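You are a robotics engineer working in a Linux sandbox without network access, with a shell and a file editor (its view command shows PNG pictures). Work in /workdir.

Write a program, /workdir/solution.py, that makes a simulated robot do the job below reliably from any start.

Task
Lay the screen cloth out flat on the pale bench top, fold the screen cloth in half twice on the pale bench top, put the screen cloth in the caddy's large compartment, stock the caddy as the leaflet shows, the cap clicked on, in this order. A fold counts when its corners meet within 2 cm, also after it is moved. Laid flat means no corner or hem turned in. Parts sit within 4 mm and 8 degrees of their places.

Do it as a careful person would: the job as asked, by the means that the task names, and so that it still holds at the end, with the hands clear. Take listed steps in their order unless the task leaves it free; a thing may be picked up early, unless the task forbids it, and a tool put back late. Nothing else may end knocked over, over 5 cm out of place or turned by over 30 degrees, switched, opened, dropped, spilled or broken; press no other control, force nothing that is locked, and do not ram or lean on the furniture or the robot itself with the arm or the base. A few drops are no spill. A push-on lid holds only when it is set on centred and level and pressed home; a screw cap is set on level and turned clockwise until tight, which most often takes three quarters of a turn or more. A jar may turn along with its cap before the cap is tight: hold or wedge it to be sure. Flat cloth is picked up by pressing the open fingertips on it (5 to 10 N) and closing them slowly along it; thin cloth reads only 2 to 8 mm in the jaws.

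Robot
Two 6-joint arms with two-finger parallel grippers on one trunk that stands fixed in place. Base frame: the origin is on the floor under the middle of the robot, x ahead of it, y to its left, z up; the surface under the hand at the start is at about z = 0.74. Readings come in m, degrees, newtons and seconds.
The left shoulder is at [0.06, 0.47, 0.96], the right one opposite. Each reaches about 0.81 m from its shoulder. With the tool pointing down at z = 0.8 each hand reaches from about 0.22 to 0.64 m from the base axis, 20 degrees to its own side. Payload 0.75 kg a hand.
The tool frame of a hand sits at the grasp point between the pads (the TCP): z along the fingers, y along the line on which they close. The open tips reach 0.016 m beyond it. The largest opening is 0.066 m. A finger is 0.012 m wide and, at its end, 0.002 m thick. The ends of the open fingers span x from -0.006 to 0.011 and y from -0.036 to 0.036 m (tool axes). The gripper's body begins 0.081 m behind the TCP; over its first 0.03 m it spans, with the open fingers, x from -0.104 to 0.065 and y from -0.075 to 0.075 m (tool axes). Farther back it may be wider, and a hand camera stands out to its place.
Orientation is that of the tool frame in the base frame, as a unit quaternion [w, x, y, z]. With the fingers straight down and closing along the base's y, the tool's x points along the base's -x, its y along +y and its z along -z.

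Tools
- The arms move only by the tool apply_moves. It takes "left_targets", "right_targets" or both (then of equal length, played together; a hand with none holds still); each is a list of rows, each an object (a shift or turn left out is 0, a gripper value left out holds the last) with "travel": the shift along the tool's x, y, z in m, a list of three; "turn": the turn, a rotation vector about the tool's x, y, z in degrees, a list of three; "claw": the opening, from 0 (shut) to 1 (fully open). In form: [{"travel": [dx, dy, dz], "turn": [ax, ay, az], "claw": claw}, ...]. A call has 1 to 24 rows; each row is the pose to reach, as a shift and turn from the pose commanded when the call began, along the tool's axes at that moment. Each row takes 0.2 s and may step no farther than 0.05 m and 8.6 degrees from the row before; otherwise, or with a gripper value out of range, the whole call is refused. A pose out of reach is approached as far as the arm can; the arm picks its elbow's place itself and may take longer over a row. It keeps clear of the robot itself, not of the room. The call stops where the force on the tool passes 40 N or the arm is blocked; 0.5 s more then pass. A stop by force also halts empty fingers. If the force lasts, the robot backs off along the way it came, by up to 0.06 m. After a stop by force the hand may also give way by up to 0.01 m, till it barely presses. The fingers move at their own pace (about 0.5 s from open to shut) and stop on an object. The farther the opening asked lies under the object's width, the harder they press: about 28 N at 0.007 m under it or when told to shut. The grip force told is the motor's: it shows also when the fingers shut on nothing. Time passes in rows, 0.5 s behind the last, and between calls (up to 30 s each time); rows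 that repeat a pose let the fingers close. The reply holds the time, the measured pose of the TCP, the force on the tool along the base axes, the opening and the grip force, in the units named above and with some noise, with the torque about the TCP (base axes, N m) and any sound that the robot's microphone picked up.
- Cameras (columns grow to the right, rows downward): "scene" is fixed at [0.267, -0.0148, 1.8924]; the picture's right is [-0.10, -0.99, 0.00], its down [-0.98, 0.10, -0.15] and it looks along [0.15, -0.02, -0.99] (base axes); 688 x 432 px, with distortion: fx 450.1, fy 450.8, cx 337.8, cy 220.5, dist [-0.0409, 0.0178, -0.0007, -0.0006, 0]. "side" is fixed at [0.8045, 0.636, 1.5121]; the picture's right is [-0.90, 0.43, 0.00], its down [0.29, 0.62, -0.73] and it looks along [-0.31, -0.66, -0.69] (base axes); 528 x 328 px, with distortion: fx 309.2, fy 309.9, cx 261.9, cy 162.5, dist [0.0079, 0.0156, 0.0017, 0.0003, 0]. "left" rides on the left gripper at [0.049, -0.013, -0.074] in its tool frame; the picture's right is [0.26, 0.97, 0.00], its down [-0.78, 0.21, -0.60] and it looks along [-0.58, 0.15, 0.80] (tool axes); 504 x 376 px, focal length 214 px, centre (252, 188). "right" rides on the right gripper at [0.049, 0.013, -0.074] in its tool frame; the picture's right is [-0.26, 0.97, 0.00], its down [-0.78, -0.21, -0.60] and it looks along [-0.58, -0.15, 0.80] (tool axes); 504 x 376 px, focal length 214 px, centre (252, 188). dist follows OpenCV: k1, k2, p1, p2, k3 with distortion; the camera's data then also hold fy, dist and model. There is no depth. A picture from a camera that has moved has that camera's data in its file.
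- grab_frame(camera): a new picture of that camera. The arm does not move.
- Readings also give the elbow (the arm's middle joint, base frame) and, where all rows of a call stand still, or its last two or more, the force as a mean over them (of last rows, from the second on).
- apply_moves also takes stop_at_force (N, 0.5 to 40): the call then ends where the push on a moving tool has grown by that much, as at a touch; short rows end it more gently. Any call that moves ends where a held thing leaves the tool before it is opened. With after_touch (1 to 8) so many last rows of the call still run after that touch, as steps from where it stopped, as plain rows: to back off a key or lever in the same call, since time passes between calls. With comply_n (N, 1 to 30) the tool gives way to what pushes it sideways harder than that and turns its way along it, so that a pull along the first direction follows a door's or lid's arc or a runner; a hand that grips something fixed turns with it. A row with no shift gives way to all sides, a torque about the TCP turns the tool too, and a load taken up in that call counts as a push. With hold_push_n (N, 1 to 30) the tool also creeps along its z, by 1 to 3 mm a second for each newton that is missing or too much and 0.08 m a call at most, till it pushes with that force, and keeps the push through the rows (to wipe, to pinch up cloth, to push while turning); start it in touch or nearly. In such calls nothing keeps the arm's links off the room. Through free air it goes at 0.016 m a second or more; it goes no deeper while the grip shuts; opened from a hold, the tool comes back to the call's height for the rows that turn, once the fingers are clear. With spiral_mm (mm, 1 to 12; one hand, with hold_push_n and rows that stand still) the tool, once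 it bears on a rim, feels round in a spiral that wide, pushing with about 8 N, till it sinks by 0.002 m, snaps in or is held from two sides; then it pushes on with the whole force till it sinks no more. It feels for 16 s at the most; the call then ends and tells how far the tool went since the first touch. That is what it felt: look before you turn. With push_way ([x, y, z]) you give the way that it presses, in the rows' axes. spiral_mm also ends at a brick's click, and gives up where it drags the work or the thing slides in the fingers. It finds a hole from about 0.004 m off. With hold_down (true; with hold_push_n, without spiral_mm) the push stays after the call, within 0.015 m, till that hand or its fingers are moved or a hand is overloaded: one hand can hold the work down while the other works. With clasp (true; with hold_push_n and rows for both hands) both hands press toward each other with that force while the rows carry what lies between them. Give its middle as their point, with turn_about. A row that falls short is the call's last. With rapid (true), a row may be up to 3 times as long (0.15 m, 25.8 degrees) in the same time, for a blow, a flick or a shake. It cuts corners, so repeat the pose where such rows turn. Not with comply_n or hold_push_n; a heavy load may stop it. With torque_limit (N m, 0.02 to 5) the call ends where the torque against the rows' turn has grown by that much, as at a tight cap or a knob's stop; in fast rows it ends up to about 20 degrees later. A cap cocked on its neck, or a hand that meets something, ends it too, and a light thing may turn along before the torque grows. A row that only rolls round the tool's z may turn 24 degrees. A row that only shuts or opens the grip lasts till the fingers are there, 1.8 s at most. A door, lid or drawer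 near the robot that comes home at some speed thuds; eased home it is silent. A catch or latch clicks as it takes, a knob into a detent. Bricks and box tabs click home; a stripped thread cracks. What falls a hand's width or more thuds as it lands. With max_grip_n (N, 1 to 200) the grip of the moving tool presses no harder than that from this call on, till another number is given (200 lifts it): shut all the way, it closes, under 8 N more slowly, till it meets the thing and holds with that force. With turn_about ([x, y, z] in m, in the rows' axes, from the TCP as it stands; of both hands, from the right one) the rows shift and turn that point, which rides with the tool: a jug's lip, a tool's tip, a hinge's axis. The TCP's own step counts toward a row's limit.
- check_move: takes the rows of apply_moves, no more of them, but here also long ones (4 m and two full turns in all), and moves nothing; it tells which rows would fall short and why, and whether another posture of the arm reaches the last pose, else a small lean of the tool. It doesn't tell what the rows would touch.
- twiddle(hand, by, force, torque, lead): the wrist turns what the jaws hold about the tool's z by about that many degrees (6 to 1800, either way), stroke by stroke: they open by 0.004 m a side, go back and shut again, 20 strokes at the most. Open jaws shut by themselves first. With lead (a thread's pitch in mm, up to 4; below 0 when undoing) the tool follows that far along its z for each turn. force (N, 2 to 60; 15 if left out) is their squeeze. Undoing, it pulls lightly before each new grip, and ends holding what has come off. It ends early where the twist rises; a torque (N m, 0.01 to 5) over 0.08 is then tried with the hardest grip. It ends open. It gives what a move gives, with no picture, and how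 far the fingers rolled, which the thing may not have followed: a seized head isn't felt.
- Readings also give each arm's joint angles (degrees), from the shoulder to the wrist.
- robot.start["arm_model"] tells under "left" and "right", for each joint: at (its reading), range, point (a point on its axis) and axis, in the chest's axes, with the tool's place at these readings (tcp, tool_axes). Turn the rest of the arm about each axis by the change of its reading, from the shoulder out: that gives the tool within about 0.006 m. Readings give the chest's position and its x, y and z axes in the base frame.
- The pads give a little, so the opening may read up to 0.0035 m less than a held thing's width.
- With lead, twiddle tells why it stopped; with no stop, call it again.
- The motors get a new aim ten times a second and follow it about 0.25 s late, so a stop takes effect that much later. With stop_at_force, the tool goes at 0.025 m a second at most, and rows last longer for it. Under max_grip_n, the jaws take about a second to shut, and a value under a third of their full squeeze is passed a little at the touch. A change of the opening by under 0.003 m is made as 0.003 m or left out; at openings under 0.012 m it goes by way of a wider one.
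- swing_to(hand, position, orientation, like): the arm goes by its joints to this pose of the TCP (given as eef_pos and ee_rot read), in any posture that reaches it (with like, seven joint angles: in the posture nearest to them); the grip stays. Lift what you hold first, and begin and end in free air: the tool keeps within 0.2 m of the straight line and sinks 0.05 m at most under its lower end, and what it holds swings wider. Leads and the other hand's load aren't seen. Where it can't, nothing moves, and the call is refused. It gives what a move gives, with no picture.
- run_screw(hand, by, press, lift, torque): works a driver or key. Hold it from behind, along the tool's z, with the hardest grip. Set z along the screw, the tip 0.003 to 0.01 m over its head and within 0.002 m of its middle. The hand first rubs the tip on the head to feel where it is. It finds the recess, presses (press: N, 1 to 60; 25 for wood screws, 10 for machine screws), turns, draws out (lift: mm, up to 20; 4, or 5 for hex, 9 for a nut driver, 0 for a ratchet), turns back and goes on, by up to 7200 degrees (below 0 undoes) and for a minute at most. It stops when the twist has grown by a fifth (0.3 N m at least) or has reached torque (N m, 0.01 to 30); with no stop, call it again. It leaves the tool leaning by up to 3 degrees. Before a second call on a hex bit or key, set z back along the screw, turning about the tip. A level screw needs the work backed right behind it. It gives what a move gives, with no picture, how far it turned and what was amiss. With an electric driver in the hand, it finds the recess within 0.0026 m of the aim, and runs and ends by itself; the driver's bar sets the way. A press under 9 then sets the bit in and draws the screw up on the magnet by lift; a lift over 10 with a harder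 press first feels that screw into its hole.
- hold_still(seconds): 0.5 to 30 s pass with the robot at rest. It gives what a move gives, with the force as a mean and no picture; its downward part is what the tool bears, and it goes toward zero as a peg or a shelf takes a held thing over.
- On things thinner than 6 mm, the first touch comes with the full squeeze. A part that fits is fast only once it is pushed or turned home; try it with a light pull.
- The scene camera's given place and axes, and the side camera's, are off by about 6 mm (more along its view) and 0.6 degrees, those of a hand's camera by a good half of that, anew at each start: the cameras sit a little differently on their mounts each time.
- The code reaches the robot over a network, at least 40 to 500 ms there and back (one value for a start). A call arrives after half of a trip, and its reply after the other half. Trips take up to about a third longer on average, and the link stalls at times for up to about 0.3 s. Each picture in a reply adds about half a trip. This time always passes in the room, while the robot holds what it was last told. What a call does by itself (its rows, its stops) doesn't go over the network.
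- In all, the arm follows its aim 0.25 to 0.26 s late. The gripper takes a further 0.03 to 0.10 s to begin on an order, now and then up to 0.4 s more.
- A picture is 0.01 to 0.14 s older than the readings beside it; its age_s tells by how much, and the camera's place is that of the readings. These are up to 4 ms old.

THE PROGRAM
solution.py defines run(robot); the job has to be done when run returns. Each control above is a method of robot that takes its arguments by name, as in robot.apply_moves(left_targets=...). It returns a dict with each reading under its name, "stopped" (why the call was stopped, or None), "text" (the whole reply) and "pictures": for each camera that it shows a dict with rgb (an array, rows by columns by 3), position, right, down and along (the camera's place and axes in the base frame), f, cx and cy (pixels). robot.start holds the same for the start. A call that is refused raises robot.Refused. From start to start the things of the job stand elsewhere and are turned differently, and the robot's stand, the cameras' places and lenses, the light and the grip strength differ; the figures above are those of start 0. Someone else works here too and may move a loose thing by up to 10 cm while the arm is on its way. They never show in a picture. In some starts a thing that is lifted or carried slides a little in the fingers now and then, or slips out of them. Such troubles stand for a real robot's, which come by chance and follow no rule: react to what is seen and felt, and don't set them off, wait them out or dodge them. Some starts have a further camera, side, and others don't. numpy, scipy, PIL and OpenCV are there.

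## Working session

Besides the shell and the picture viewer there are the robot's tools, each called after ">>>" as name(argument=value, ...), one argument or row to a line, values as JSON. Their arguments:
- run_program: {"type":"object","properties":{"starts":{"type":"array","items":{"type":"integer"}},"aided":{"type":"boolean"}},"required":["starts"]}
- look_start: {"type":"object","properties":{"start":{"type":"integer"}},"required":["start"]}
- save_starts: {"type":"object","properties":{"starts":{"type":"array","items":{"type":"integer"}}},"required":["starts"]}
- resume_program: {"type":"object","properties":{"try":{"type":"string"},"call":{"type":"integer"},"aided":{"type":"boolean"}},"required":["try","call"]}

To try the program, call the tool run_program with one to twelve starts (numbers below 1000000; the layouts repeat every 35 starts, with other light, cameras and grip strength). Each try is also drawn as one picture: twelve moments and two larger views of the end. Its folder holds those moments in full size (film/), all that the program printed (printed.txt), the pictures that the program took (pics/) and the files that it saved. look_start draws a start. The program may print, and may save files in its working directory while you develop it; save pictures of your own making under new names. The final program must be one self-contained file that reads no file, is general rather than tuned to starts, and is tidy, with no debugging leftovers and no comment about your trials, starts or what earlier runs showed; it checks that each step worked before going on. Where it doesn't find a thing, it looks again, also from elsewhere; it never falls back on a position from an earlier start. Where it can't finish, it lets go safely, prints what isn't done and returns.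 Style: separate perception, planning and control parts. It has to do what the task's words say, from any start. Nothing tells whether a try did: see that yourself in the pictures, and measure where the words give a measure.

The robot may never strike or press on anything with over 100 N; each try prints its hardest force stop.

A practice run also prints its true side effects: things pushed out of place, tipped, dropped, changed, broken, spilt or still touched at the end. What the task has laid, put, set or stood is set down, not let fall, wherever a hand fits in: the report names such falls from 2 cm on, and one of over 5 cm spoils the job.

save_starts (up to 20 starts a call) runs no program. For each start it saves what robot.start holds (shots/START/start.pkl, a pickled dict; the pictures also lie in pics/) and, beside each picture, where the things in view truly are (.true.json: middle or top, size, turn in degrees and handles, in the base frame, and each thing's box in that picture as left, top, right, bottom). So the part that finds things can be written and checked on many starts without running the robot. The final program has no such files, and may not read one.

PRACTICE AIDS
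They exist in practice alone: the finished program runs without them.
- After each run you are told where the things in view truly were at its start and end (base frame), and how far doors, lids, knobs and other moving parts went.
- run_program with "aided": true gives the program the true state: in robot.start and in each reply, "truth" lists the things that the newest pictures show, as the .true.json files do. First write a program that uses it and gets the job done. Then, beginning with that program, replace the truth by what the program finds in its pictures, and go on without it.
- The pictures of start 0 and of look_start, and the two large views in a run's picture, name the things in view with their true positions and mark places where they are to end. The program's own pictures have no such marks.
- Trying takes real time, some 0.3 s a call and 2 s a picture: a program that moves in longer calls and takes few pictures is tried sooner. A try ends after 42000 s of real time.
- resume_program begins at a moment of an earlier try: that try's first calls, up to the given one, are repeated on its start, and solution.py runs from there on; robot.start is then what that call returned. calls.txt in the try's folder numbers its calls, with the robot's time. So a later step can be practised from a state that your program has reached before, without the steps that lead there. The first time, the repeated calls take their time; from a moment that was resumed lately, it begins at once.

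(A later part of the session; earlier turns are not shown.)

```bash
cd /workdir/dev; cat > a64.py <<'E'
# lacking corners: peek pictures with truth and what followed
import sys,glob,re,numpy as np
from PIL import Image,ImageDraw
rows=[]
for run in sys.argv[1].split(','):
  for d in sorted(glob.glob('/workdir/runs/%s_start*'%run)):
    L=open(d+'/log.txt').read().split('\n')
    for i,l in enumerate(L):
        m=re.match(r'\[(\d+) t\d+\] RISE (\S+) true (\[.*?\]) pointed (\w+) in (\[.*?\]) lack (\S+) yaw (\S+) share (\S+)',l)
        if m and float(m[8])>0.8 and float(m[6])>float(sys.argv[2]):
            nxt=''
            for j in range(i+1,min(i+14,len(L))):
                if 'RISE' in L[j]:
                    if nxt: n=re.search(r'RISE (\S+) true (\[.*?\]) pointed (\w+) in (\[.*?\]) lack (\S+) yaw (\S+)',L[j]); nxt+=' -> z%s in%s lack %s%s'%(n[2],n[4],n[5],'' if abs(float(n[6])-float(m[7]))<40 else ' OTHER')
                    break
                if 'DID k' in L[j]: nxt='k'
                if 'hems' in L[j]: break
            rows.append((d,int(m[1]),'%s:%s r%s z%s %s in%s lack %s y%s %s'%(d[14:].replace('_start','/'),m[1],m[2],m[3],m[4][0],m[5],m[6],m[7],nxt)))
for r in rows: print(r[2])
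if len(sys.argv)>3:
    R=[r for r in rows if r[0].split('start')[1] in sys.argv[3].split(',')][:24]
    W=Image.new('RGB',(4*400,(len(R)+3)//4*260))
    for k,r in enumerate(R):
        im=Image.open('%s/s%03d_peek.jpg'%r[:2]).crop((152,60,352,190)).resize((400,260),Image.BICUBIC); ImageDraw.Draw(im).text((2,2),r[2][4:],fill=(255,0,0)); W.paste(im,(k%4*400,k//4*260))
    W.save('/workdir/view/a.png')
E
rm -f ../view/a.png; python3 a64.py 108,104 8.5 75,141,150,149
```

```text
108/131:333 r13.4 z[1.0] F in[33.1] lack 17.2 y32 k -> z[1.0] in[33.5] lack 18.0
108/131:348 r11.3 z[1.0] F in[33.5] lack 18.0 y34 
108/131:427 r17.0 z[19.0] T in[23.0] lack 19.4 y135 k -> z[12.0] in[5.5] lack 7.5
108/131:1047 r3.0 z[1.0] F in[18.7] lack 13.0 y-117 
108/140:811 r12.8 z[1.0] F in[39.1] lack 10.7 y-110 k -> z[1.0] in[40.8] lack 22.7
108/140:829 r11.7 z[1.0] F in[40.8] lack 22.7 y-118 
108/141:505 r4.7 z[2.0] F in[33.9] lack 18.1 y-103 k -> z[5.0] in[30.0] lack 22.6
108/141:522 r10.5 z[5.0] F in[30.0] lack 22.6 y-104 
108/141:903 r9.4 z[11.0] F in[28.8] lack 14.5 y-41 
108/141:1002 r-1.1 z[1.0] F in[18.5] lack 14.4 y-118 
108/142:548 r6.4 z[1.0] F in[40.2] lack 18.6 y-47 k -> z[1.0] in[42.4] lack 21.2
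108/142:563 r10.0 z[1.0] F in[42.4] lack 21.2 y-44 
108/143:714 r19.4 z[19.0] T in[8.7] lack 10.0 y46 k -> z[6.0] in[2.4] lack 7.5
108/146:449 r7.2 z[1.0] F in[23.8] lack 13.6 y-45 
108/146:666 r9.9 z[14.0] F in[17.8] lack 13.3 y-137 
108/147:521 r8.8 z[13.0] F in[17.2] lack 9.2 y-40 
108/147:613 r6.4 z[1.0] F in[14.6] lack 16.9 y45 
108/147:685 r9.3 z[7.0] T in[9.5] lack 9.4 y49 k -> z[2.0] in[13.2] lack 14.4
108/147:700 r4.2 z[2.0] F in[13.2] lack 14.4 y49 
108/147:709 r14.9 z[1.0] T in[4.3] lack 9.9 y-114 k -> z[1.0] in[1.0] lack 10.6
108/147:726 r7.4 z[1.0] F in[1.0] lack 10.6 y-116 
108/147:822 r12.5 z[10.0] T in[4.8] lack 9.8 y137 k -> z[1.0] in[1.5] lack 7.2
108/148:341 r5.5 z[3.0] F in[43.8] lack 26.1 y148 k -> z[6.0] in[32.1] lack 9.6
108/148:355 r8.3 z[6.0] F in[32.1] lack 9.6 y141 
108/148:365 r11.4 z[12.0] F in[18.2] lack 13.7 y-30 
108/148:471 r5.5 z[3.0] F in[30.8] lack 13.3 y156 
108/148:481 r12.3 z[13.0] F in[17.5] lack 12.6 y-26 k -> z[10.0] in[18.5] lack 17.0
108/148:496 r12.2 z[10.0] F in[18.5] lack 17.0 y-25 
108/148:616 r10.1 z[10.0] F in[39.8] lack 20.8 y57 k -> z[13.0] in[0.6] lack -2.5
108/148:667 r8.4 z[1.0] F in[7.1] lack 9.9 y-110 
108/148:878 r2.0 z[1.0] F in[19.5] lack 15.0 y147 
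108/148:888 r10.7 z[12.0] F in[15.6] lack 10.7 y-34 
108/148:947 r6.1 z[11.0] F in[21.0] lack 11.8 y45 
108/148:956 r6.9 z[1.0] F in[6.2] lack 9.3 y-117 
108/149:373 r3.0 z[1.0] F in[19.6] lack 12.5 y46 
108/149:466 r2.0 z[1.0] F in[15.2] lack 10.8 y-114 
108/149:785 r16.8 z[17.0] T in[11.1] lack 12.4 y62 
108/149:803 r10.0 z[11.0] T in[8.8] lack 9.9 y150 
108/149:813 r8.1 z[16.0] F in[34.6] lack 18.9 y-34 k -> z[17.0] in[33.0] lack 20.4
108/149:828 r10.3 z[17.0] F in[33.0] lack 20.4 y-30 
108/149:903 r9.4 z[1.0] T in[2.7] lack 9.0 y142 k -> z[1.0] in[-2.7] lack 3.6
108/149:923 r-6.5 z[1.0] F in[20.9] lack 9.1 y-114 
108/149:1002 r16.1 z[16.0] T in[8.0] lack 10.4 y60 
108/149:1030 r3.0 z[11.0] F in[27.8] lack 15.8 y-34 
108/150:266 r20.8 z[20.0] T in[9.2] lack 13.0 y49 k -> z[3.0] in[-6.4] lack 1.5
108/150:535 r13.1 z[12.0] F in[5.8] lack 12.3 y48 k -> z[8.0] in[8.8] lack 15.1
108/150:550 r9.6 z[8.0] F in[8.8] lack 15.1 y48 
108/150:642 r9.3 z[10.0] F in[13.2] lack 11.2 y139 
108/150:728 r9.0 z[2.0] F in[4.8] lack 11.0 y50 
108/150:922 r10.1 z[9.0] F in[7.7] lack 14.0 y50 
108/75:360 r7.4 z[1.0] F in[33.7] lack 18.5 y140 k -> z[1.0] in[34.3] lack 20.4
108/75:374 r13.0 z[1.0] F in[34.3] lack 20.4 y137 
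108/75:497 r10.5 z[15.0] F in[20.0] lack 15.5 y48 
108/75:599 r5.5 z[1.0] F in[30.9] lack 16.9 y138 
108/75:694 r8.8 z[10.0] F in[21.0] lack 16.5 y55 
108/75:786 r8.3 z[2.0] F in[28.9] lack 15.1 y139 
108/75:871 r9.3 z[11.0] F in[18.3] lack 13.5 y54 
108/75:971 r8.7 z[11.0] F in[18.1] lack 13.7 y48 
108/75:1067 r6.4 z[1.0] F in[29.6] lack 15.9 y140 
104/108:520 r2.6 z[1.0] F in[21.7] lack 12.5 y45 
104/108:559 r36.7 z[1.0] T in[10.6] lack 15.5 y-119 k -> z[8.0] in[-0.6] lack 3.0 OTHER
104/108:669 r41.9 z[11.0] F in[20.2] lack 14.8 y138 
104/108:829 r3.7 z[1.0] F in[20.5] lack 10.5 y47 
104/108:853 r37.8 z[1.0] T in[10.7] lack 13.2 y-117 k -> z[1.0] in[10.4] lack 13.3
104/108:869 r38.1 z[1.0] T in[10.4] lack 13.3 y-117 k -> z[9.0] in[-1.3] lack 1.3 OTHER
104/109:812 r21.3 z[24.0] F in[24.6] lack 16.3 y-134 
104/122:391 r3.0 z[1.0] F in[20.3] lack 10.9 y133 
104/122:534 r11.1 z[15.0] F in[20.7] lack 14.7 y52 
104/122:577 r35.3 z[1.0] T in[6.1] lack 9.0 y-130 k -> z[1.0] in[0.5] lack 4.1 OTHER
104/122:676 r19.0 z[20.0] T in[11.6] lack 14.5 y-119 k -> z[9.0] in[1.6] lack 4.6
104/124:574 r6.2 z[1.0] F in[12.2] lack 10.8 y-30 
104/125:632 r5.5 z[5.0] F in[8.5] lack 12.5 y-111 
104/125:1084 r31.5 z[1.0] F in[21.9] lack 10.8 y140 
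104/125:1138 r5.5 z[7.0] F in[5.8] lack 10.9 y-41 
104/130:366 r34.8 z[1.0] T in[16.8] lack 15.3 y-121 k -> z[1.0] in[18.1] lack 18.9
104/130:381 r39.1 z[1.0] T in[18.1] lack 18.9 y-120 k -> z[5.0] in[-2.3] lack 4.0 OTHER
104/130:512 r12.8 z[17.0] F in[21.2] lack 19.3 y-39 k -> z[7.0] in[-7.2] lack 2.4
104/131:945 r1.9 z[1.0] F in[7.6] lack 11.4 y30 
104/131:1035 r20.2 z[17.0] T in[11.9] lack 14.8 y136 k -> z[1.0] in[3.9] lack 5.6
104/75:335 r9.1 z[8.0] T in[3.3] lack 10.2 y53 
104/75:385 r8.7 z[5.0] F in[42.8] lack 24.3 y-36 k -> z[12.0] in[-7.7] lack -1.6
104/75:596 r6.6 z[6.0] T in[0.9] lack 8.7 y47 
104/75:713 r10.9 z[4.0] F in[3.7] lack 12.3 y48 
104/75:818 r9.9 z[4.0] F in[2.2] lack 11.1 y50 
104/75:928 r32.5 z[10.0] F in[12.7] lack 8.9 y138 
```

View /workdir/view/a.png

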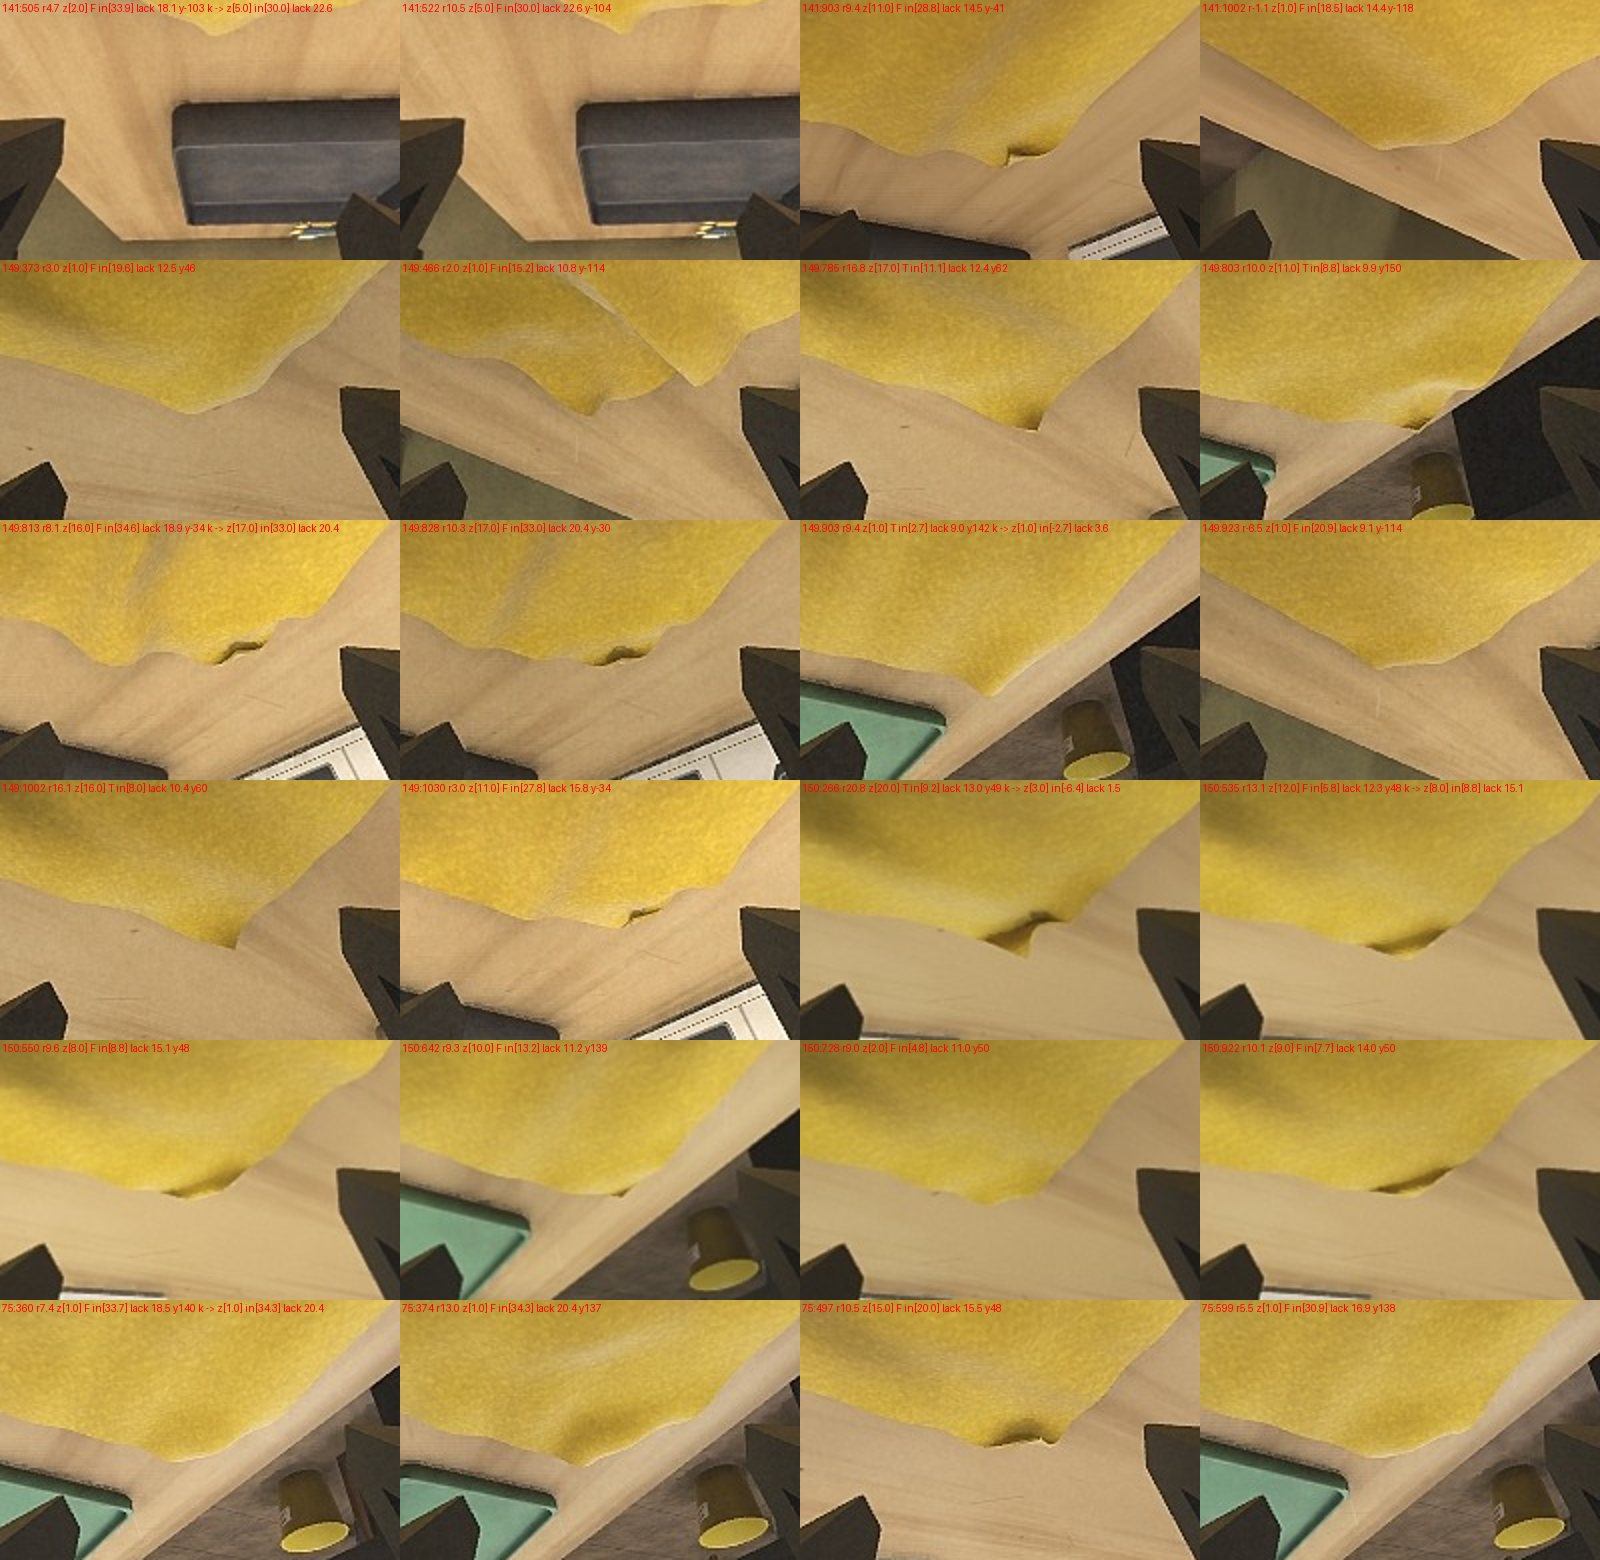

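```bash
cd /workdir/dev; for r in 108 104 103; do for d in ../runs/${r}_start*; do awk -v D=${d##*/} '/F2 plan/{f=1;next} f&&/bear/{b=$0} f&&/pinched/{p=$0; getline; print D, p, "|", $0; f=0}' $d/log.txt; done; done | sed 's/np.float64//g' | cut -c1-200; ls t*.py; grep -l "0\.046\|opening=" t*.py
```

```text
108_start109 [338 t766] pinched {'left': ([383.8, -2.6], -33, 30, 0.0079, [3.6, -5.6, 1.4], 8, 0)} | [340 t771] MISHAP fold it in half again the fingers have not caught the cloth
108_start109 [704 t1691] pinched {'left': ([380.9, -1.8], -34, 30, 0.0075, [4.0, -5.8, 1.4], 7, 0)} | [706 t1696] MISHAP fold it in half again the fingers have not caught the cloth
108_start109 [888 t2167] pinched {'left': ([382.8, -3.1], -34, 30, 0.0075, [4.3, -4.8, 1.5], 8, 0)} | [890 t2171] MISHAP fold it in half again the fingers have not caught the cloth
108_start131 [496 t1114] pinched {'left': ([381.1, -2.9], -34, 30, 0.0048, [4.5, -3.2, 0.8], 4, 0)} | [497 t1115] hold [0.0048]
108_start131 [720 t1632] pinched {'left': ([390.1, -7.8], -35, 30, 0.0054, [6.5, -4.6, 0.9], 6, 0)} | [721 t1634] hold [0.0027]
108_start140 [376 t895] pinched {'left': ([390.3, -28.9], -34, 30, 0.0072, [6.3, -4.6, 2.7], 8, 0)} | [378 t900] MISHAP fold it in half again the fingers have not caught the cloth
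108_start140 [1001 t2480] pinched {'left': ([397.1, -45.3], -26, 30, 0.0066, [6.4, -4.5, 2.8], 7, 0)} | [1003 t2484] MISHAP fold it in half again the fingers have not caught the cloth
108_start142 [757 t1959] pinched {'left': ([380.2, -10.4], -34, 30, 0.0041, [4.9, -3.6, 0.9], 6, 0)} | [758 t1960] hold [0.0041]
108_start143 [234 t502] pinched {'left': ([378.2, -1.6], -34, 30, 0.0029, [4.3, -6.3, 1.4], 6, 0)} | [235 t502] hold [0.0029]
108_start143 [448 t1011] pinched {'left': ([377.8, -0.1], -34, 30, 0.0048, [4.6, -3.9, 1.3], 8, 0)} | [449 t1012] hold [0.0048]
108_start143 [771 t1743] pinched {'left': ([378.8, -2.0], -34, 30, 0.0048, [5.1, -5.8, 1.6], 6, 0)} | [772 t1744] hold [0.0048]
108_start143 [1009 t2292] pinched {'left': ([379.0, -1.3], -35, 30, 0.0074, [4.8, -5.2, 2.0], 7, 0)} | [1011 t2297] MISHAP fold it in half again the fingers have not caught the cloth
108_start147 [336 t722] pinched {'left': ([370.3, -0.5], -34, 30, 0.0042, [3.9, -6.7, 1.9], 6, 0)} | [337 t724] hold [0.0042]
108_start147 [872 t1923] pinched {'left': ([371.8, 1.9], -34, 30, 0.0019, [4.5, -6.0, 2.0], 5, 0)} | [874 t1927] MISHAP fold it in half again the fingers have not caught the cloth
108_start149 [604 t1429] pinched {'left': ([407.9, -43.0], -26, 30, 0.0049, [6.1, -2.8, -0.3], 9, 0)} | [605 t1430] hold [0.0048]
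108_start150 [340 t818] pinched {'left': ([402.1, -29.8], -34, 30, 0.0058, [6.3, -3.4, 2.1], 8, 0)} | [341 t820] hold [0.0018]
108_start150 [771 t1890] pinched {'left': ([401.2, -28.7], -34, 30, 0.0072, [5.4, -5.0, 2.1], 6, 0)} | [773 t1896] MISHAP fold it in half again the fingers have not caught the cloth
104_start108 [235 t587] pinched {'left': ([394.9, -24.2], -26, 30, 0.0032, [5.5, -4.2, 1.3], 7, 0)} | [236 t588] hold [0.0032]
104_start109 [281 t642] pinched {'left': ([380.5, -1.5], -33, 30, 0.0048, [4.0, -5.5, 1.2], 5, 0)} | [282 t643] hold [0.0048]
104_start109 [602 t1442] pinched {'left': ([378.8, -0.2], -33, 30, 0.0035, [3.6, -5.2, 1.0], 7, 0)} | [603 t1443] hold [0.0035]
104_start109 [935 t2269] pinched {'left': ([386.7, -8.3], -35, 30, 0.0068, [2.8, -6.5, 1.3], 6, 0)} | [936 t2271] hold [0.0022]
104_start112 [429 t931] pinched {'left': ([373.8, -3.3], -34, 30, 0.0031, [5.0, -4.5, 1.4], 8, 0)} | [430 t932] hold [0.0031]
104_start122 [742 t1672] pinched {'left': ([380.1, 0.3], -35, 30, 0.0046, [5.0, -4.9, 1.8], 5, 0)} | [743 t1673] hold [0.0046]
104_start124 [238 t502] pinched {'left': ([405.9, -49.6], -25, 30, 0.0042, [3.1, -6.2, 1.7], 4, 0)} | [239 t503] hold [0.0042]
104_start124 [741 t1657] pinched {'left': ([412.0, -52.1], -25, 30, 0.0029, [4.6, -5.2, 1.8], 7, 0)} | [742 t1658] hold [0.0029]
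104_start125 [384 t848] pinched {'left': ([379.0, -28.7], -34, 30, 0.0035, [6.2, -5.2, 1.1], 8, 0)} | [385 t849] hold [0.0034]
104_start125 [878 t1984] pinched {'left': ([386.5, -36.0], -34, 30, 0.0048, [4.2, -3.8, 1.0], 5, 0)} | [879 t1985] hold [0.0048]
104_start127 [286 t627] pinched {'left': ([382.4, -41.1], -26, 30, 0.0021, [5.0, -6.1, 1.4], 7, 0)} | [287 t628] hold [0.0021]
104_start127 [531 t1186] pinched {'left': ([387.3, -43.5], -25, 30, 0.0043, [3.8, -8.4, 1.4], 6, 0)} | [532 t1187] hold [0.0042]
104_start130 [554 t1163] pinched {'left': ([379.9, -3.0], -33, 30, 0.0032, [4.6, -4.1, 0.9], 5, 0)} | [555 t1164] hold [0.0032]
104_start131 [275 t614] pinched {'left': ([384.2, 0.6], -32, 30, 0.0024, [7.4, -3.2, 0.7], 6, 0)} | [276 t615] hold [0.0024]
104_start131 [531 t1207] pinched {'left': ([379.4, 0.2], -36, 30, 0.0034, [5.2, -7.1, 0.5], 8, 0)} | [532 t1208] hold [0.0031]
104_start131 [841 t1907] pinched {'left': ([381.1, 0.4], -35, 30, 0.002, [6.2, -5.0, 0.8], 3, 0)} | [842 t1908] hold [0.002]
104_start131 [1085 t2455] pinched {'left': ([381.6, 2.4], -34, 30, 0.0054, [5.8, -5.2, 0.9], 6, 0)} | [1086 t2456] hold [0.0054]
104_start132 [536 t1247] pinched {'left': ([396.5, -14.9], -34, 30, 0.0039, [4.1, -4.9, 0.6], 8, 0)} | [537 t1248] hold [0.0039]
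104_start132 [1001 t2396] pinched {'left': ([396.0, -9.4], -33, 30, 0.0051, [3.9, -4.0, 0.9], 6, 0)} | [1002 t2398] hold [0.0051]
104_start138 [342 t723] pinched {'left': ([389.0, -23.7], -34, 30, 0.0038, [5.1, -6.1, 2.1], 7, 0)} | [343 t724] hold [0.003]
104_start138 [1145 t2492] pinched {'left': ([388.8, -23.7], -34, 30, 0.0057, [4.5, -5.4, 2.3], 7, 0)} | [1146 t2492] hold [0.0057]
104_start75 [442 t962] pinched {'left': ([379.8, -5.0], -33, 30, 0.0022, [3.5, -4.7, 2.6], 10, 0)} | [443 t963] hold [0.0022]
103_start100 [313 t703] pinched {'left': ([386.2, -25.3], -35, 30, 0.0037, [5.1, -6.4, 2.6], 10, 0)} | [314 t705] hold [0.0031]
103_start100 [843 t1984] pinched {'left': ([384.0, -24.9], -35, 30, 0.0034, [3.6, -5.7, 2.9], 7, 0)} | [844 t1986] hold [0.0032]
103_start101 [725 t1618] pinched {'left': ([377.0, -6.0], -35, 30, 0.0046, [4.3, -3.7, 0.2], 10, 0)} | [726 t1619] hold [0.0046]
103_start104 [485 t1116] pinched {'left': ([383.1, -2.1], -36, 30, 0.0019, [5.2, -5.5, 0.4], 8, 0)} | [486 t1118] hold [0.0019]
103_start104 [793 t1897] pinched {'left': ([381.7, -4.9], -33, 30, 0.0065, [6.3, -3.9, 0.9], 9, 0)} | [794 t1899] hold [0.0032]
103_start70 [379 t818] pinched {'left': ([390.0, -30.0], -34, 30, 0.0042, [5.7, -5.3, 0.6], 6, 0)} | [380 t820] hold [0.0029]
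103_start70 [651 t1447] pinched {'left': ([396.4, -44.7], -26, 30, 0.0053, [6.2, -4.3, 1.4], 6, 0)} | [652 t1449] hold [0.002]
103_start70 [1086 t2444] pinched {'left': ([393.2, -36.6], -35, 30, 0.0032, [6.4, -4.6, 1.0], 8, 0)} | [1087 t2446] hold [0.0031]
103_start71 [369 t853] pinched {'left': ([411.9, -52.5], -26, 30, 0.0034, [5.3, -4.6, 0.4], 7, 0)} | [370 t855] hold [0.0034]
103_start71 [960 t2335] pinched {'left': ([411.7, -53.4], -26, 30, 0.0047, [6.5, -3.1, 0.5], 6, 0)} | [961 t2337] hold [0.0047]
103_start72 [273 t634] pinched {'left': ([384.8, -6.2], -34, 30, 0.0054, [4.8, -6.2, 0.3], 8, 0)} | [274 t636] hold [0.0034]
103_start72 [630 t1529] pinched {'left': ([380.1, -1.8], -34, 30, 0.0048, [4.8, -3.9, -0.4], 6, 0)} | [631 t1531] hold [0.0044]
103_start75 [263 t566] pinched {'left': ([378.9, -0.6], -34, 30, 0.0022, [5.0, -6.7, 3.3], 4, 0)} | [264 t567] hold [0.0022]
103_start75 [529 t1166] pinched {'left': ([373.3, -1.5], -34, 30, 0.0053, [4.4, -5.1, 2.8], 5, 0)} | [530 t1167] hold [0.0036]
103_start75 [1115 t2512] pinched {'left': ([374.6, -4.8], -35, 30, 0.0077, [4.9, -5.8, 3.0], 5, 0)} | [1116 t2514] hold [0.0022]
103_start84 [556 t1352] pinched {'left': ([394.0, -19.8], -34, 30, 0.0045, [6.0, -6.1, 1.3], 7, 0)} | [557 t1354] hold [0.0042]
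103_start93 [493 t1100] pinched {'left': ([377.6, 1.7], -34, 30, 0.0067, [6.8, -4.9, 1.8], 10, 0)} | [494 t1102] hold [0.0032]
103_start98 [442 t1001] pinched {'left': ([382.7, -7.6], -34, 30, 0.0033, [4.4, -5.5, 2.4], 7, 0)} | [443 t1002] hold [0.0033]
t1.py
t10.py
t11.py
t12.py
t13.py
t14.py
t15.py
t16.py
t17.py
t18.py
t19.py
t2.py
t20.py
t21.py
t22.py
t23.py
t24.py
t25.py
t3.py
t4.py
t5.py
t6.py
t7.py
t8.py
t9.py
tcal.py
t11.py
t13.py
t15.py
t16.py
t23.py
t9.py
```

```bash
cd /workdir; cat src/31_plan_hands.py; ls *.md dev/*.md dev/*.txt 2>/dev/null
```

```text
# ======================================================================================
# Planning: pinches, and ways for one or two hands that hold the cloth
# ======================================================================================

PINCH_OPENING = 0.035
ROW_STEP = 0.03
WRIST_REACH = 0.592


def lean_to_reach(side, tips, hand=HAND + TIP[2], reach=WRIST_REACH):
    """How far the fingers must lean away from the shoulder to bring their tips to these points; 180 out of reach."""
    way = np.asarray(tips) - SHOULDER[side]
    share = (length(way) ** 2 + hand ** 2 - reach ** 2) / (2 * hand * length(way))
    lean = np.degrees(np.arctan2(way[..., 2], length(way[..., :2])) + np.arcsin(np.clip(share, -1, 1)))
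    return np.where(share < 0.99, lean, 180.0)


def reaching(errors, tip, yaw, tilt=0.0, roll=0.0):
    """A pose with the fingers tilted towards the heading yaw and rolled to the right of it,
    and leaning outwards no more than they must; or None."""
    radial = rot_z(heading(tip - SHOULDER[errors.side]))
    axes = radial.T @ hand_axes(yaw, tilt) @ rot_x(roll)
    out, across, up = axes[:, 2] * (HAND + TIP[2])
    least = lean_to_reach(errors.side, tip, np.hypot(out, up), np.sqrt(WRIST_REACH ** 2 - across ** 2))
    for lean in np.arange(max(least - np.degrees(np.arctan2(out, -up)), 0), 95, 2.0):
        pose = Pose.with_tip(tip, radial @ rot_y(-lean) @ axes)
        if reach_left(errors, pose) > 1.5:
            return pose
    return None


def level_tilt(side, tip, yaw):
    """The least tilt with which level fingertips reach a point; 0 if there is none."""
    tilts = np.array(sorted(range(-32, 42, 2), key=abs))
    wrists = [Pose.with_tip(tip, hand_axes(yaw, tilt)).point([0, 0, -HAND]) for tilt in tilts]
    return float(tilts[np.argmax(length(np.array(wrists) - SHOULDER[side]) < WRIST_REACH)])


def filled_in(keys, turning=6.0):
    """Rows from key to key; a key is x, y, z, a heading, and anything else that changes evenly."""
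    keys = np.array(keys, float)
    counts = np.maximum(length(np.diff(keys[:, :3], axis=0)) / ROW_STEP, abs(np.diff(keys[:, 3])) / turning).astype(int) + 1
    return np.vstack([np.linspace(a, b, count + 1)[1:] for a, b, count in zip(keys, keys[1:], counts)])


def hand_path(errors, rows):
    """Poses for rows of x, y, z, yaw, tilt and perhaps roll; None if one is out of reach."""
    path = []
    for row in rows:
        path.append(reaching(errors, np.array(row[:3]), *row[3:]))
        if path[-1] is None:
            return None
    return path


def bar_tip(side, key):
    """Where a hand's tips are for a key of the bar: the middle, heading and length of the line from left to right."""
    return np.r_[key[:2] + MIRROR[side] * key[4] / 2 * direction(key[3]), key[2]]


def bar_paths(errors, keys, twists, tilts=(0, 0)):
    """Poses of both hands for keys of the bar. Near the bench they tilt further, if that keeps the fingertips level."""
    paths = {}
    low = np.array(keys)[:, 2] < BENCH_Z + 0.05
    level = [max([tilt] + [level_tilt(side, bar_tip(side, key), key[3] + twists[side]) for key in np.array(keys)[low]], key=abs)
             for side, tilt in zip(SIDES, tilts)]
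    rows = filled_in(np.c_[keys, np.where(low[:, None], level, tilts)])
    for i, side in enumerate(SIDES):
        paths[side] = hand_path(errors[side], [[*bar_tip(side, row), row[3] + twists[side], row[5 + i]] for row in rows])
        if paths[side] is None:
            return None
    return paths


def paths_clear(paths, solids, margin=0.003):
    """Whether there are paths, and hands with shut fingers keep clear of each other and of the solids on them."""
    if paths is None or None in paths.values():
        return False
    some = {side: path[::-2] for side, path in paths.items()}
    return (all(clearance(hand_balls(pose, 0.004), solids) > margin for path in some.values() for pose in path)
            and (len(some) == 1 or paths_apart(some) > 0.008))


@dataclass
class Spot:
    """A place on the cloth to pinch. The fingers raise a ridge with this heading, give or take the slack."""
    place: np.ndarray
    ridge: float
    slack: float = 30.0
    opening: float = PINCH_OPENING
    floor: float = BENCH_Z


@dataclass
class Pinch:
    """A way to pinch a spot with both fingertips on the bench."""
    place: np.ndarray
    yaw: float
    tilt: float
    opening: float
    cost: float = 0.0
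    floor: float = BENCH_Z
    roll: float = 0.0

    def above(self, height):
        """The pose with the fingertips' lowest edge so high over the floor."""
        lowest = 0.005 * abs(np.sin(np.radians(self.tilt)))
        return Pose.with_tip(at_height(self.place, self.floor + height + lowest), hand_axes(self.yaw, self.tilt) @ rot_x(self.roll))

    def dipping(self, way, angle):
        """The same with the hand rolled, so that the finger on the side of the heading way is the lower."""
        return replace(self, roll=angle * np.sign(wrap(way - self.yaw)))

    def key(self, height):
        return [*self.place, self.floor + height, self.yaw, self.tilt]

    def hovering(self, errors):
        return reaching(errors, at_height(self.place, SAFE_Z), self.yaw, self.tilt)

    def possible(self, errors, solids):
        return (all(reach_left(errors, self.above(height)) > 1 for height in (-0.004, 0.035))
                and self.hovering(errors) is not None
                and all(clearance(hand_balls(self.above(height), self.opening + 0.004), solids) > 0.003
                        for height in (0, 0.03, 0.07)))


def pinches(errors, spot, solids):
    """The ways for one hand to pinch a spot, best first."""
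    found, radial = [], heading(spot.place - SHOULDER[errors.side][:2])
    if lean_to_reach(errors.side, at_height(spot.place, BENCH_Z)) > 42:
        return found
    for flip, off in itertools.product((0, 180), np.arange(-90, 90, 15.0)):
        yaw = radial + wrap(spot.ridge + flip + off - radial)
        least = level_tilt(errors.side, at_height(spot.place, BENCH_Z), yaw)
        for tilt in (least + np.copysign(more, least) for more in (0, 12, 24)) if abs(off) <= spot.slack else ():
            cost = (off / 40) ** 2 + (tilt / 35) ** 2 + ((yaw - radial) / 200) ** 2
            option = Pinch(spot.place, yaw, tilt, spot.opening, cost, spot.floor)
            if abs(tilt) < 42 and option.possible(errors, solids):
                found.append(option)
                break
    return sorted(found, key=lambda option: option.cost)


def both_fit(errors, grips):
    """Whether the hands can come to their pinches together."""
    over = {side: grip.hovering(errors[side]) for side, grip in grips.items()}
    return (min(arms_apart(over), arms_apart({side: grip.above(0) for side, grip in grips.items()})) > 0.016
            and transit({side: stowed(side) for side in SIDES}, over, 0.25) is not None)


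def pinch_pairs(errors, spots, solids):
    """The ways to pinch two spots, the first with the left hand, best first."""
    left = pinches(errors["left"], spots[0], solids)
    right = pinches(errors["right"], spots[1], solids) if left else []
    for pair in sorted(itertools.product(left, right), key=lambda pair: pair[0].cost + pair[1].cost):
        if both_fit(errors, dict(zip(SIDES, pair))):
            yield dict(zip(SIDES, pair))


def bar_between(grips, height=0.0):
    """The key of the bar between two pinches, and each hand's yaw against it."""
    left, right = (grips[side].place for side in SIDES)
    way = -90 + wrap(heading(right - left) + 90)
    return np.r_[(left + right) / 2, BENCH_Z + height, way, length(right - left)], {side: grips[side].yaw - way for side in SIDES}


def room_at(bench, places):
    """How far places on the bench are from its edges and from the things on it."""
    solids = [bench.tray, bench.caddy, *bench.standing()]
    return np.min([solid.beside(places) - 0.06 * (solid.top > CARRY_Z) for solid in solids]
                  + [places[..., 0] - bench.corner[0] + 0.005, bench.corner[0] + 0.46 - places[..., 0]], axis=0)


def over_work_area(errors, bench, z):
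    place = bench.work_area().middle / 2 + [0.18, 0.01 - 0.05 * MIRROR[errors.side]]
    return reaching(errors, at_height(place, z), heading(place - SHOULDER[errors.side][:2]))


def paying_out(hang, end=0.008):
    """Ways back from the end, and heights, along which a hanging cloth first grazes the bench and is then paid out."""
    return [(hang + 0.04, hang + 0.012), (hang - 0.025, hang - 0.02), (0.42 * hang, max(0.55 * hang, end + 0.03)), (0.0, end)]


@dataclass
class Trail:
    """How a hanging cloth is to be laid down behind the fingertips."""
    steps: list             # the fingertips' ways back from the end, and their heights
    shape: list             # the cloth's outline about the end: ahead, to the left
    ways: dict              # the headings in which the fingertips may travel, each with a cost
    rate: object = None     # gives further costs for ends and a heading, if it matters where the cloth lies

    def keys(self, end, way, *rest):
        return np.array([[*(end - back * direction(way)), BENCH_Z + height, *rest] for back, height in self.steps])

    def sites(self, bench, sides, gap=0.0):
        """Costs, ends and headings, best first."""
        grid = Grid(bench.place(0.02, 0.84), bench.place(0.42, 0.26), 0.0125)
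        ends, sites = grid.xy.reshape(-1, 2), []
        outline = resampled(np.array(self.shape), 0.03)
        for way, cost in self.ways.items():
            room = room_at(bench, ends[:, None] + outline @ rot_z(way)[:2, :2].T).min(1)
            cost = cost + (self.rate(ends, way) if self.rate else 0) + (np.maximum(0.022 - room, 0) / 0.012) ** 2
            for side, (back, height) in itertools.product(sides, (self.steps[0], (0, 0.008))):
                tips = ends - back * direction(way) + [0, -MIRROR[side] * gap / 2] @ rot_z(wrap(way, 180))[:2, :2].T
                lean = np.maximum(lean_to_reach(side, at_height(tips, BENCH_Z + height)), 0)
                cost = cost + (lean / (25 if back == 0 else 60)) ** 2 + 50 * (lean > (42 if back == 0 else 90))
                cost = cost + (np.maximum(tips[:, 0] - bench.corner[0] - 0.44, 0) / 0.01) ** 2 + (np.maximum(0.23 - tips[:, 0], 0) / 0.02) ** 2
            sites += [(cost[i], ends[i], way) for i in np.argsort(cost)[:40:5]]
        return sorted(sites, key=lambda site: site[0])
dev/f0.txt
dev/f12.txt
dev/r0.txt
dev/r12.txt
```

```bash
cd /workdir/dev; cat a59.py; cat > a65.py <<'E'
import subprocess,re,sys,numpy as np
R=[]
for run in sys.argv[1:]:
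    L=subprocess.run(['python3','f2.py',run],capture_output=True,text=True).stdout.split('\n')
    for a,b in zip(L,L[1:]):
        m=re.search(r'u \[(.*?)\] v \[(.*?)\] z \[(.*?)\] max (\d+)',b)
        if not m: continue
        u,v=(np.array(m[k].split(),float) for k in (1,2)); o=''
        for i,j in ((0,3),(1,2)):
            A=(u[j]-u[i])/2; th=-(v[j]-v[i])/2/147; o+=' | left %4.0f right %4.0f  sum %4.0f vmean %3.0f'%(A-th*132,A-th*17,u[i]+u[j]-294,(v[i]+v[j])/2)
        R.append((int(m[4]),'%s %-9s %-22s gap %3s%s'%(run,' '.join(a.split()[:2]),a.split(':')[-1],m[4],o)))
for r in sorted(R): print(r[1])
E
python3 a65.py 084 103 104 108
```

```text
import sys,glob,re,numpy as np
np.set_printoptions(precision=1,suppress=True,linewidth=200)
def parse(l): return np.array([[float(x) for x in g.split()] for g in re.findall(r'[uvz] \[([^\]]*)\]',l)])
S={k:[] for k in ('F1','F2','E','C')}
for run in sys.argv[1:]:
  T={k:[] for k in S}
  for d in sorted(glob.glob('/workdir/runs/%s_start*'%run)):
    last=None; first=True
    for l in open(d+'/log.txt'):
        if 'LAYERS' in l: last=parse(l)
        if 'STEP' in l and last is not None:
            k='F2' if 'again' in l else 'F1' if 'in half' in l else 'E' if 'meet' in l else 'C' if 'caddy' in l else None
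            if k=='F2': first=True
            if k and ('True' in l or k=='E') and (k!='E' or first): T[k].append(last)
            if k=='E': first=False
  for k in T:
    if T[k]: A=np.array(T[k]); A=A-A.mean(2,keepdims=True); print(run,k,len(A),'u',A[:,0].mean(0),A[:,0].std(0),'v',A[:,1].mean(0),A[:,1].std(0)); S[k]+=T[k]
for k in ('E','C'):
  A=np.array(S[k]); print(k)
  for du in (-4,-2,0,2,4,6):
    row=[]
    for dv in (2,0,-2,-4,-6):
        B=A.copy(); B[:,0,:2]+=du; B[:,1,[0,3]]+=dv
        g=np.linalg.norm(B[:,:,:,None]-B[:,:,None],axis=1).max((1,2)); row.append('%.1f(%d)'%(g.mean(),(g>19.5).sum()))
    print(du,*row)
084 44 343     P47 h47 h47/47        gap  10 | left   -1 right    1  sum   -7 vmean  67 | left    3 right    2  sum    7 vmean  64
084 u [142          u [142 149 152 145] v [70 62 66 64] z [1 1 2 5] max 10 top 0.754 share 1.01 [149.4, 151.9] gap  10 | left   -2 right    0  sum   -5 vmean  69 | left    3 right    2  sum    9 vmean  67
104 127 526    P43 h42 h42/44        gap  10 | left    0 right    2  sum    4 vmean  63 | left    0 right   -0  sum    7 vmean  61
084 u [142          u [142 151 151 149] v [64 64 64 66] z [1 1 7 12] max 13 top 0.755 share 1.00 [148.1, 151.2] gap  12 | left    4 right    2  sum    2 vmean  66 | left    0 right    0  sum   14 vmean  65
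104 112 424    P31 h31 h31/44        gap  12 | left    2 right    2  sum  -11 vmean  62 | left    2 right    2  sum    3 vmean  58
104 122 737    P46 h46 h46/46        gap  12 | left   -2 right    2  sum   -7 vmean  68 | left    0 right    0  sum   -1 vmean  65
084 47 806     P34 h34 h34/43        gap  13 | left    4 right    4  sum   -3 vmean  65 | left    0 right    0  sum    8 vmean  64
084 u [144          u [144 149 152 148] v [73 70 67 68] z [1 5 11 12] max 14 top 0.754 share 1.03 [150.5, 153.4] gap  13 | left   -2 right   -0  sum    2 vmean  70 | left    0 right    1  sum   12 vmean  68
103 100 308    P37 h31 h31/41        gap  13 | left    2 right    4  sum   -9 vmean  76 | left   -1 right    1  sum   -2 vmean  74
104 125 379    P35 h34 h34/43        gap  13 | left    2 right    2  sum   -4 vmean  72 | left    2 right    0  sum    6 vmean  66
084 41 356     P40 h36 h36/40        gap  14 | left   -1 right    1  sum   -7 vmean  64 | left    4 right    0  sum    4 vmean  59
084 46 560     P44 h42 h42/44        gap  14 | left   -0 right    2  sum   -2 vmean  70 | left    0 right    1  sum    7 vmean  68
084 51 930     P44 h44 h44/67        gap  14 | left    4 right    6  sum  -18 vmean  64 | left   -1 right    0  sum   -7 vmean  64
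084 u [132          u [132 143 144 144] v [66 65 62 62] z [5 3 4 11] max 14 top 0.758 share 1.01 [149.1, 151.7] gap  14 | left   -1 right   -0  sum   -6 vmean  62 | left   -2 right   -2  sum    9 vmean  61
084 u [142          u [142 149 149 145] v [67 55 63 61] z [1 1 8 13] max 14 top 0.759 share 1.01 [150.4, 151.4] gap  14 | left   -2 right    1  sum   -1 vmean  64 | left    2 right   -1  sum   10 vmean  60
084 u [147          u [147 153 154 149] v [54 47 57 60] z [1 1 7 7] max 15 top 0.764 share 1.04 [155.0, 156.0] gap  14 | left    3 right    1  sum    3 vmean  66 | left    4 right    0  sum   13 vmean  60
108 142 752    P41 h41 h41/38        gap  14 | left   -3 right    1  sum  -18 vmean  60 | left    2 right    2  sum   -3 vmean  60
084 43 255     P30 h27 h27/42        gap  15 | left    4 right    1  sum    2 vmean  57 | left    5 right    1  sum   13 vmean  52
084 48 341     P50 h47 h47/53        gap  16 | left   -5 right   -2  sum  -27 vmean  70 | left    3 right    1  sum   -5 vmean  68
084 64 528     P47 h47 h47/44        gap  16 | left   -1 right    1  sum   -1 vmean  67 | left    4 right    3  sum    5 vmean  64
103 71 364     P34 h34 h34/40        gap  16 | left    1 right    3  sum  -26 vmean  64 | left   -2 right   -0  sum   -6 vmean  58
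104 132 996    P51 h51 h47/51        gap  16 | left    3 right    4  sum  -16 vmean  67 | left    3 right    2  sum   -9 vmean  65
084 u [135          u [135 144 145 132] v [74 65 71 66] z [2 4 6 14] max 16 top 0.761 share 1.01 [149.3, 151.2] gap  17 | left   -6 right   -2  sum  -25 vmean  68 | left    3 right    1  sum   -4 vmean  66
084 u [145          u [145 147 152 148] v [70 63 66 64] z [1 6 9 16] max 16 top 0.757 share 1.03 [152.3, 152.5] gap  17 | left   -3 right   -0  sum    0 vmean  70 | left    3 right    2  sum    8 vmean  68
104 138 1140   P57 h57 h57/38        gap  18 | left   -2 right   -0  sum  -16 vmean  70 | left    7 right    7  sum   -5 vmean  70
104 138 337    P38 h30 h30/42        gap  18 | left    4 right    6  sum  -14 vmean  74 | left   -1 right    0  sum    7 vmean  72
084 47 331     P34 h31 h31/43        gap  19 | left    4 right    3  sum   -3 vmean  68 | left    0 right   -0  sum   17 vmean  61
084 u [143          u [143 156 155 148] v [67 60 62 70] z [4 3 6 17] max 19 top 0.759 share 1.02 [149.4, 153.2] gap  19 | left    3 right    2  sum    3 vmean  68 | left    1 right   -0  sum   23 vmean  60
103 72 267     P54 h34 h34/41        gap  19 | left    3 right    5  sum  -17 vmean  66 | left   -1 right    1  sum    0 vmean  60
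108 149 599    P49 h48 h48/47        gap  19 | left    2 right    2  sum   -3 vmean  68 | left  -13 right   -8  sum   -4 vmean  60
084 u [141          u [141 149 152 147] v [76 69 70 65] z [1 6 8 18] max 21 top 0.761 share 1.03 [151.3, 152.9] gap  20 | left   -2 right    2  sum   -3 vmean  70 | left    2 right    2  sum   12 vmean  70
108 143 229    P29 h29 h29/38        gap  20 | left   -2 right    1  sum  -10 vmean  70 | left    4 right    6  sum    9 vmean  66
084 46 306     P52 h52 h49/47        gap  21 | left   -2 right    2  sum   -6 vmean  70 | left    2 right    2  sum    7 vmean  70
103 101 720    P46 h46 h46/41        gap  21 | left    3 right    6  sum  -10 vmean  68 | left   -2 right   -0  sum   10 vmean  64
103 93 488     P67 h32 h32/58        gap  21 | left    3 right    4  sum  -11 vmean  77 | left   -0 right    1  sum   14 vmean  72
104 124 233    P42 h42 h42/36        gap  21 | left   -0 right   -1  sum  -12 vmean  64 | left    4 right    2  sum   20 vmean  53
104 130 549    P32 h32 h32/38        gap  21 | left    4 right    6  sum   -2 vmean  78 | left    3 right    1  sum   16 vmean  68
084 u [130          u [130 151 147 142] v [66 55 59 50] z [1 3 18 8] max 25 top 0.764 share 0.98 [147.8, 153.9] gap  22 | left   -2 right    2  sum  -12 vmean  57 | left    1 right   -2  sum   10 vmean  56
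103 71 955     P47 h47 h47/49        gap  22 | left    2 right    6  sum  -23 vmean  68 | left    2 right    5  sum  -18 vmean  62
104 108 229    P32 h32 h32/104       gap  22 | left    1 right    3  sum  -12 vmean  68 | left    4 right    7  sum    2 vmean  65
084 56 706     P32 h28 h28/42        gap  25 | left   -1 right    5  sum  -22 vmean  58 | left   -0 right   -2  sum    4 vmean  57
104 109 930    P68 h22 h22/32        gap  25 | left   17 right   10  sum  -19 vmean  54 | left    4 right    1  sum    4 vmean  46
084 50 937     P32 h32 h32/42        gap  26 | left   -5 right    2  sum  -24 vmean  66 | left   15 right    8  sum  -10 vmean  58
084 u [132          u [132 135 149 138] v [75 49 67 57] z [1 1 2 19] max 26 top 0.759 share 1.03 [153.0, 153.2] gap  26 | left   -7 right   -0  sum  -20 vmean  67 | left   14 right    7  sum   -4 vmean  58
103 98 437     P33 h33 h33/48        gap  26 | left    8 right    8  sum  -14 vmean  72 | left   -2 right   -2  sum   15 vmean  62
104 124 736    P29 h29 h29/43        gap  26 | left    4 right    4  sum  -24 vmean  63 | left   -1 right   -4  sum    6 vmean  56
108 131 491    P48 h48 h31/48        gap  27 | left    3 right    3  sum  -19 vmean  70 | left   -3 right    4  sum   -2 vmean  60
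103 70 646     P53 h20 h20/43        gap  28 | left    4 right    1  sum   -1 vmean  64 | left    2 right    2  sum   35 vmean  50
103 70 374     P42 h29 h29/40        gap  29 | left    2 right    7  sum  -15 vmean  68 | left    1 right    2  sum   15 vmean  62
108 143 766    P48 h48 h48/45        gap  29 | left   -2 right    6  sum  -16 vmean  70 | left    2 right    2  sum    9 vmean  63
103 75 258     P22 h22 h22/84        gap  35 | left    6 right   -0  sum    2 vmean  66 | left    9 right   14  sum   19 vmean  55
103 84 551     P45 h42 h42/38        gap  38 | left   -5 right    3  sum  -18 vmean  66 | left    2 right   11  sum    4 vmean  60
104 109 276    P48 h48 h48/42        gap  38 | left    1 right    5  sum  -12 vmean  70 | left    5 right   12  sum    9 vmean  62
104 127 281    P21 h21 h21/40        gap  39 | left   -2 right  -10  sum  -15 vmean  66 | left    7 right    0  sum   19 vmean  60
104 109 597    P35 h35 h35/40        gap  40 | left   -1 right    7  sum  -14 vmean  63 | left    5 right   12  sum    7 vmean  60
108 147 331    P42 h42 h42/44        gap  40 | left    7 right   14  sum  -11 vmean  62 | left    1 right   -2  sum   19 vmean  50
084 67 415     P21 h21 h21/60        gap  48 | left    9 right   -2  sum   -2 vmean  63 | left    4 right  -11  sum   14 vmean  56
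084 u [150          u [150 167 141 142] v [49 37 75 77] z [1 1 1 9] max 48 top 0.767 share 1.07 [162.0, 172.6] gap  48 | left    9 right   -2  sum   -2 vmean  63 | left    4 right  -11  sum   14 vmean  56
108 143 443    P48 h48 h45/42        gap  51 | left    4 right   17  sum   -5 vmean  64 | left    3 right   12  sum    7 vmean  59
103 72 625     P48 h44 h44/48        gap  52 | left    3 right   16  sum  -15 vmean  64 | left   -2 right    0  sum    3 vmean  60
104 125 873    P48 h48 h48/39        gap  53 | left    8 right   20  sum   -7 vmean  58 | left    2 right   14  sum   -4 vmean  52
084 51 677     P48 h44 h44/115       gap  61 | left    5 right   14  sum  -13 vmean  58 | left   -4 right   10  sum   17 vmean  45
084 u [125          u [125 143 168 156] v [70 63 27 47] z [1 1 1 10] max 61 top 0.757 share 1.11 [166.5, 167.3] gap  61 | left    5 right   14  sum  -13 vmean  58 | left   -4 right   10  sum   17 vmean  45
108 131 714    P54 h27 h27/44        gap  69 | left    5 right   21  sum  -19 vmean  38 | left   16 right   16  sum   30 vmean  33
103 75 524     P53 h36 h36/43        gap  95 | left    0 right    3  sum   -1 vmean  64 | left  -12 right   16  sum   49 vmean  22
104 132 531    P39 h39 h39/82        gap 118 | left    2 right    5  sum  -22 vmean  59 | left    2 right    3  sum   76 vmean -36
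084 48 657     P31 h31 h31/90        gap 138 | left    5 right   11  sum  -23 vmean  62 | left   -9 right   -0  sum   68 vmean -44
084 u [124          u [124 180 182 147] v [69 -33 -55 54] z [4 1 1 1] max 138 top 0.776 share 1.23 [185.6, 189.7] gap 138 | left    4 right   11  sum  -23 vmean  62 | left   -9 right   -0  sum   68 vmean -44
108 150 335    P58 h18 h18/28        gap 159 | left   -0 right    2  sum   -5 vmean  67 | left   53 right   41  sum  -18 vmean -67
084 43 683     P23 h23 h23/30        gap 167 | left    5 right    3  sum   29 vmean  68 | left   17 right   11  sum  -95 vmean -71
084 u [159          u [159 89 110 164] v [66 -78 -64 71] z [2 6 1 9] max 167 top 0.784 share 1.45 [175.2, 253.4] gap 167 | left    5 right    2  sum   -2 vmean  48 | left   17 right   10  sum  -51 vmean -102
104 131 526    P34 h31 h31/116       gap 168 | left   12 right   13  sum  -22 vmean  66 | left  -32 right    2  sum   57 vmean -47
104 131 1080   P54 h54 h54/41        gap 170 | left    2 right    2  sum  -37 vmean  69 | left  -20 right    4  sum   50 vmean -61
103 75 1110    P77 h22 h22/31        gap 187 | left   -2 right   -9  sum  -13 vmean  84 | left   11 right   27  sum   25 vmean -66
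084 43 857     P80 h27 h27/27        gap 240 | left    1 right    3  sum  -17 vmean  60 | left   88 right   23  sum   13 vmean -94
084 u [135          u [135 140 167 142] v [63 -177 -10 57] z [1 5 1 4] max 240 top 0.778 share 1.34 [165.5, 242.0] gap 240 | left    0 right    3  sum  -17 vmean  60 | left   89 right   23  sum   13 vmean -93
```

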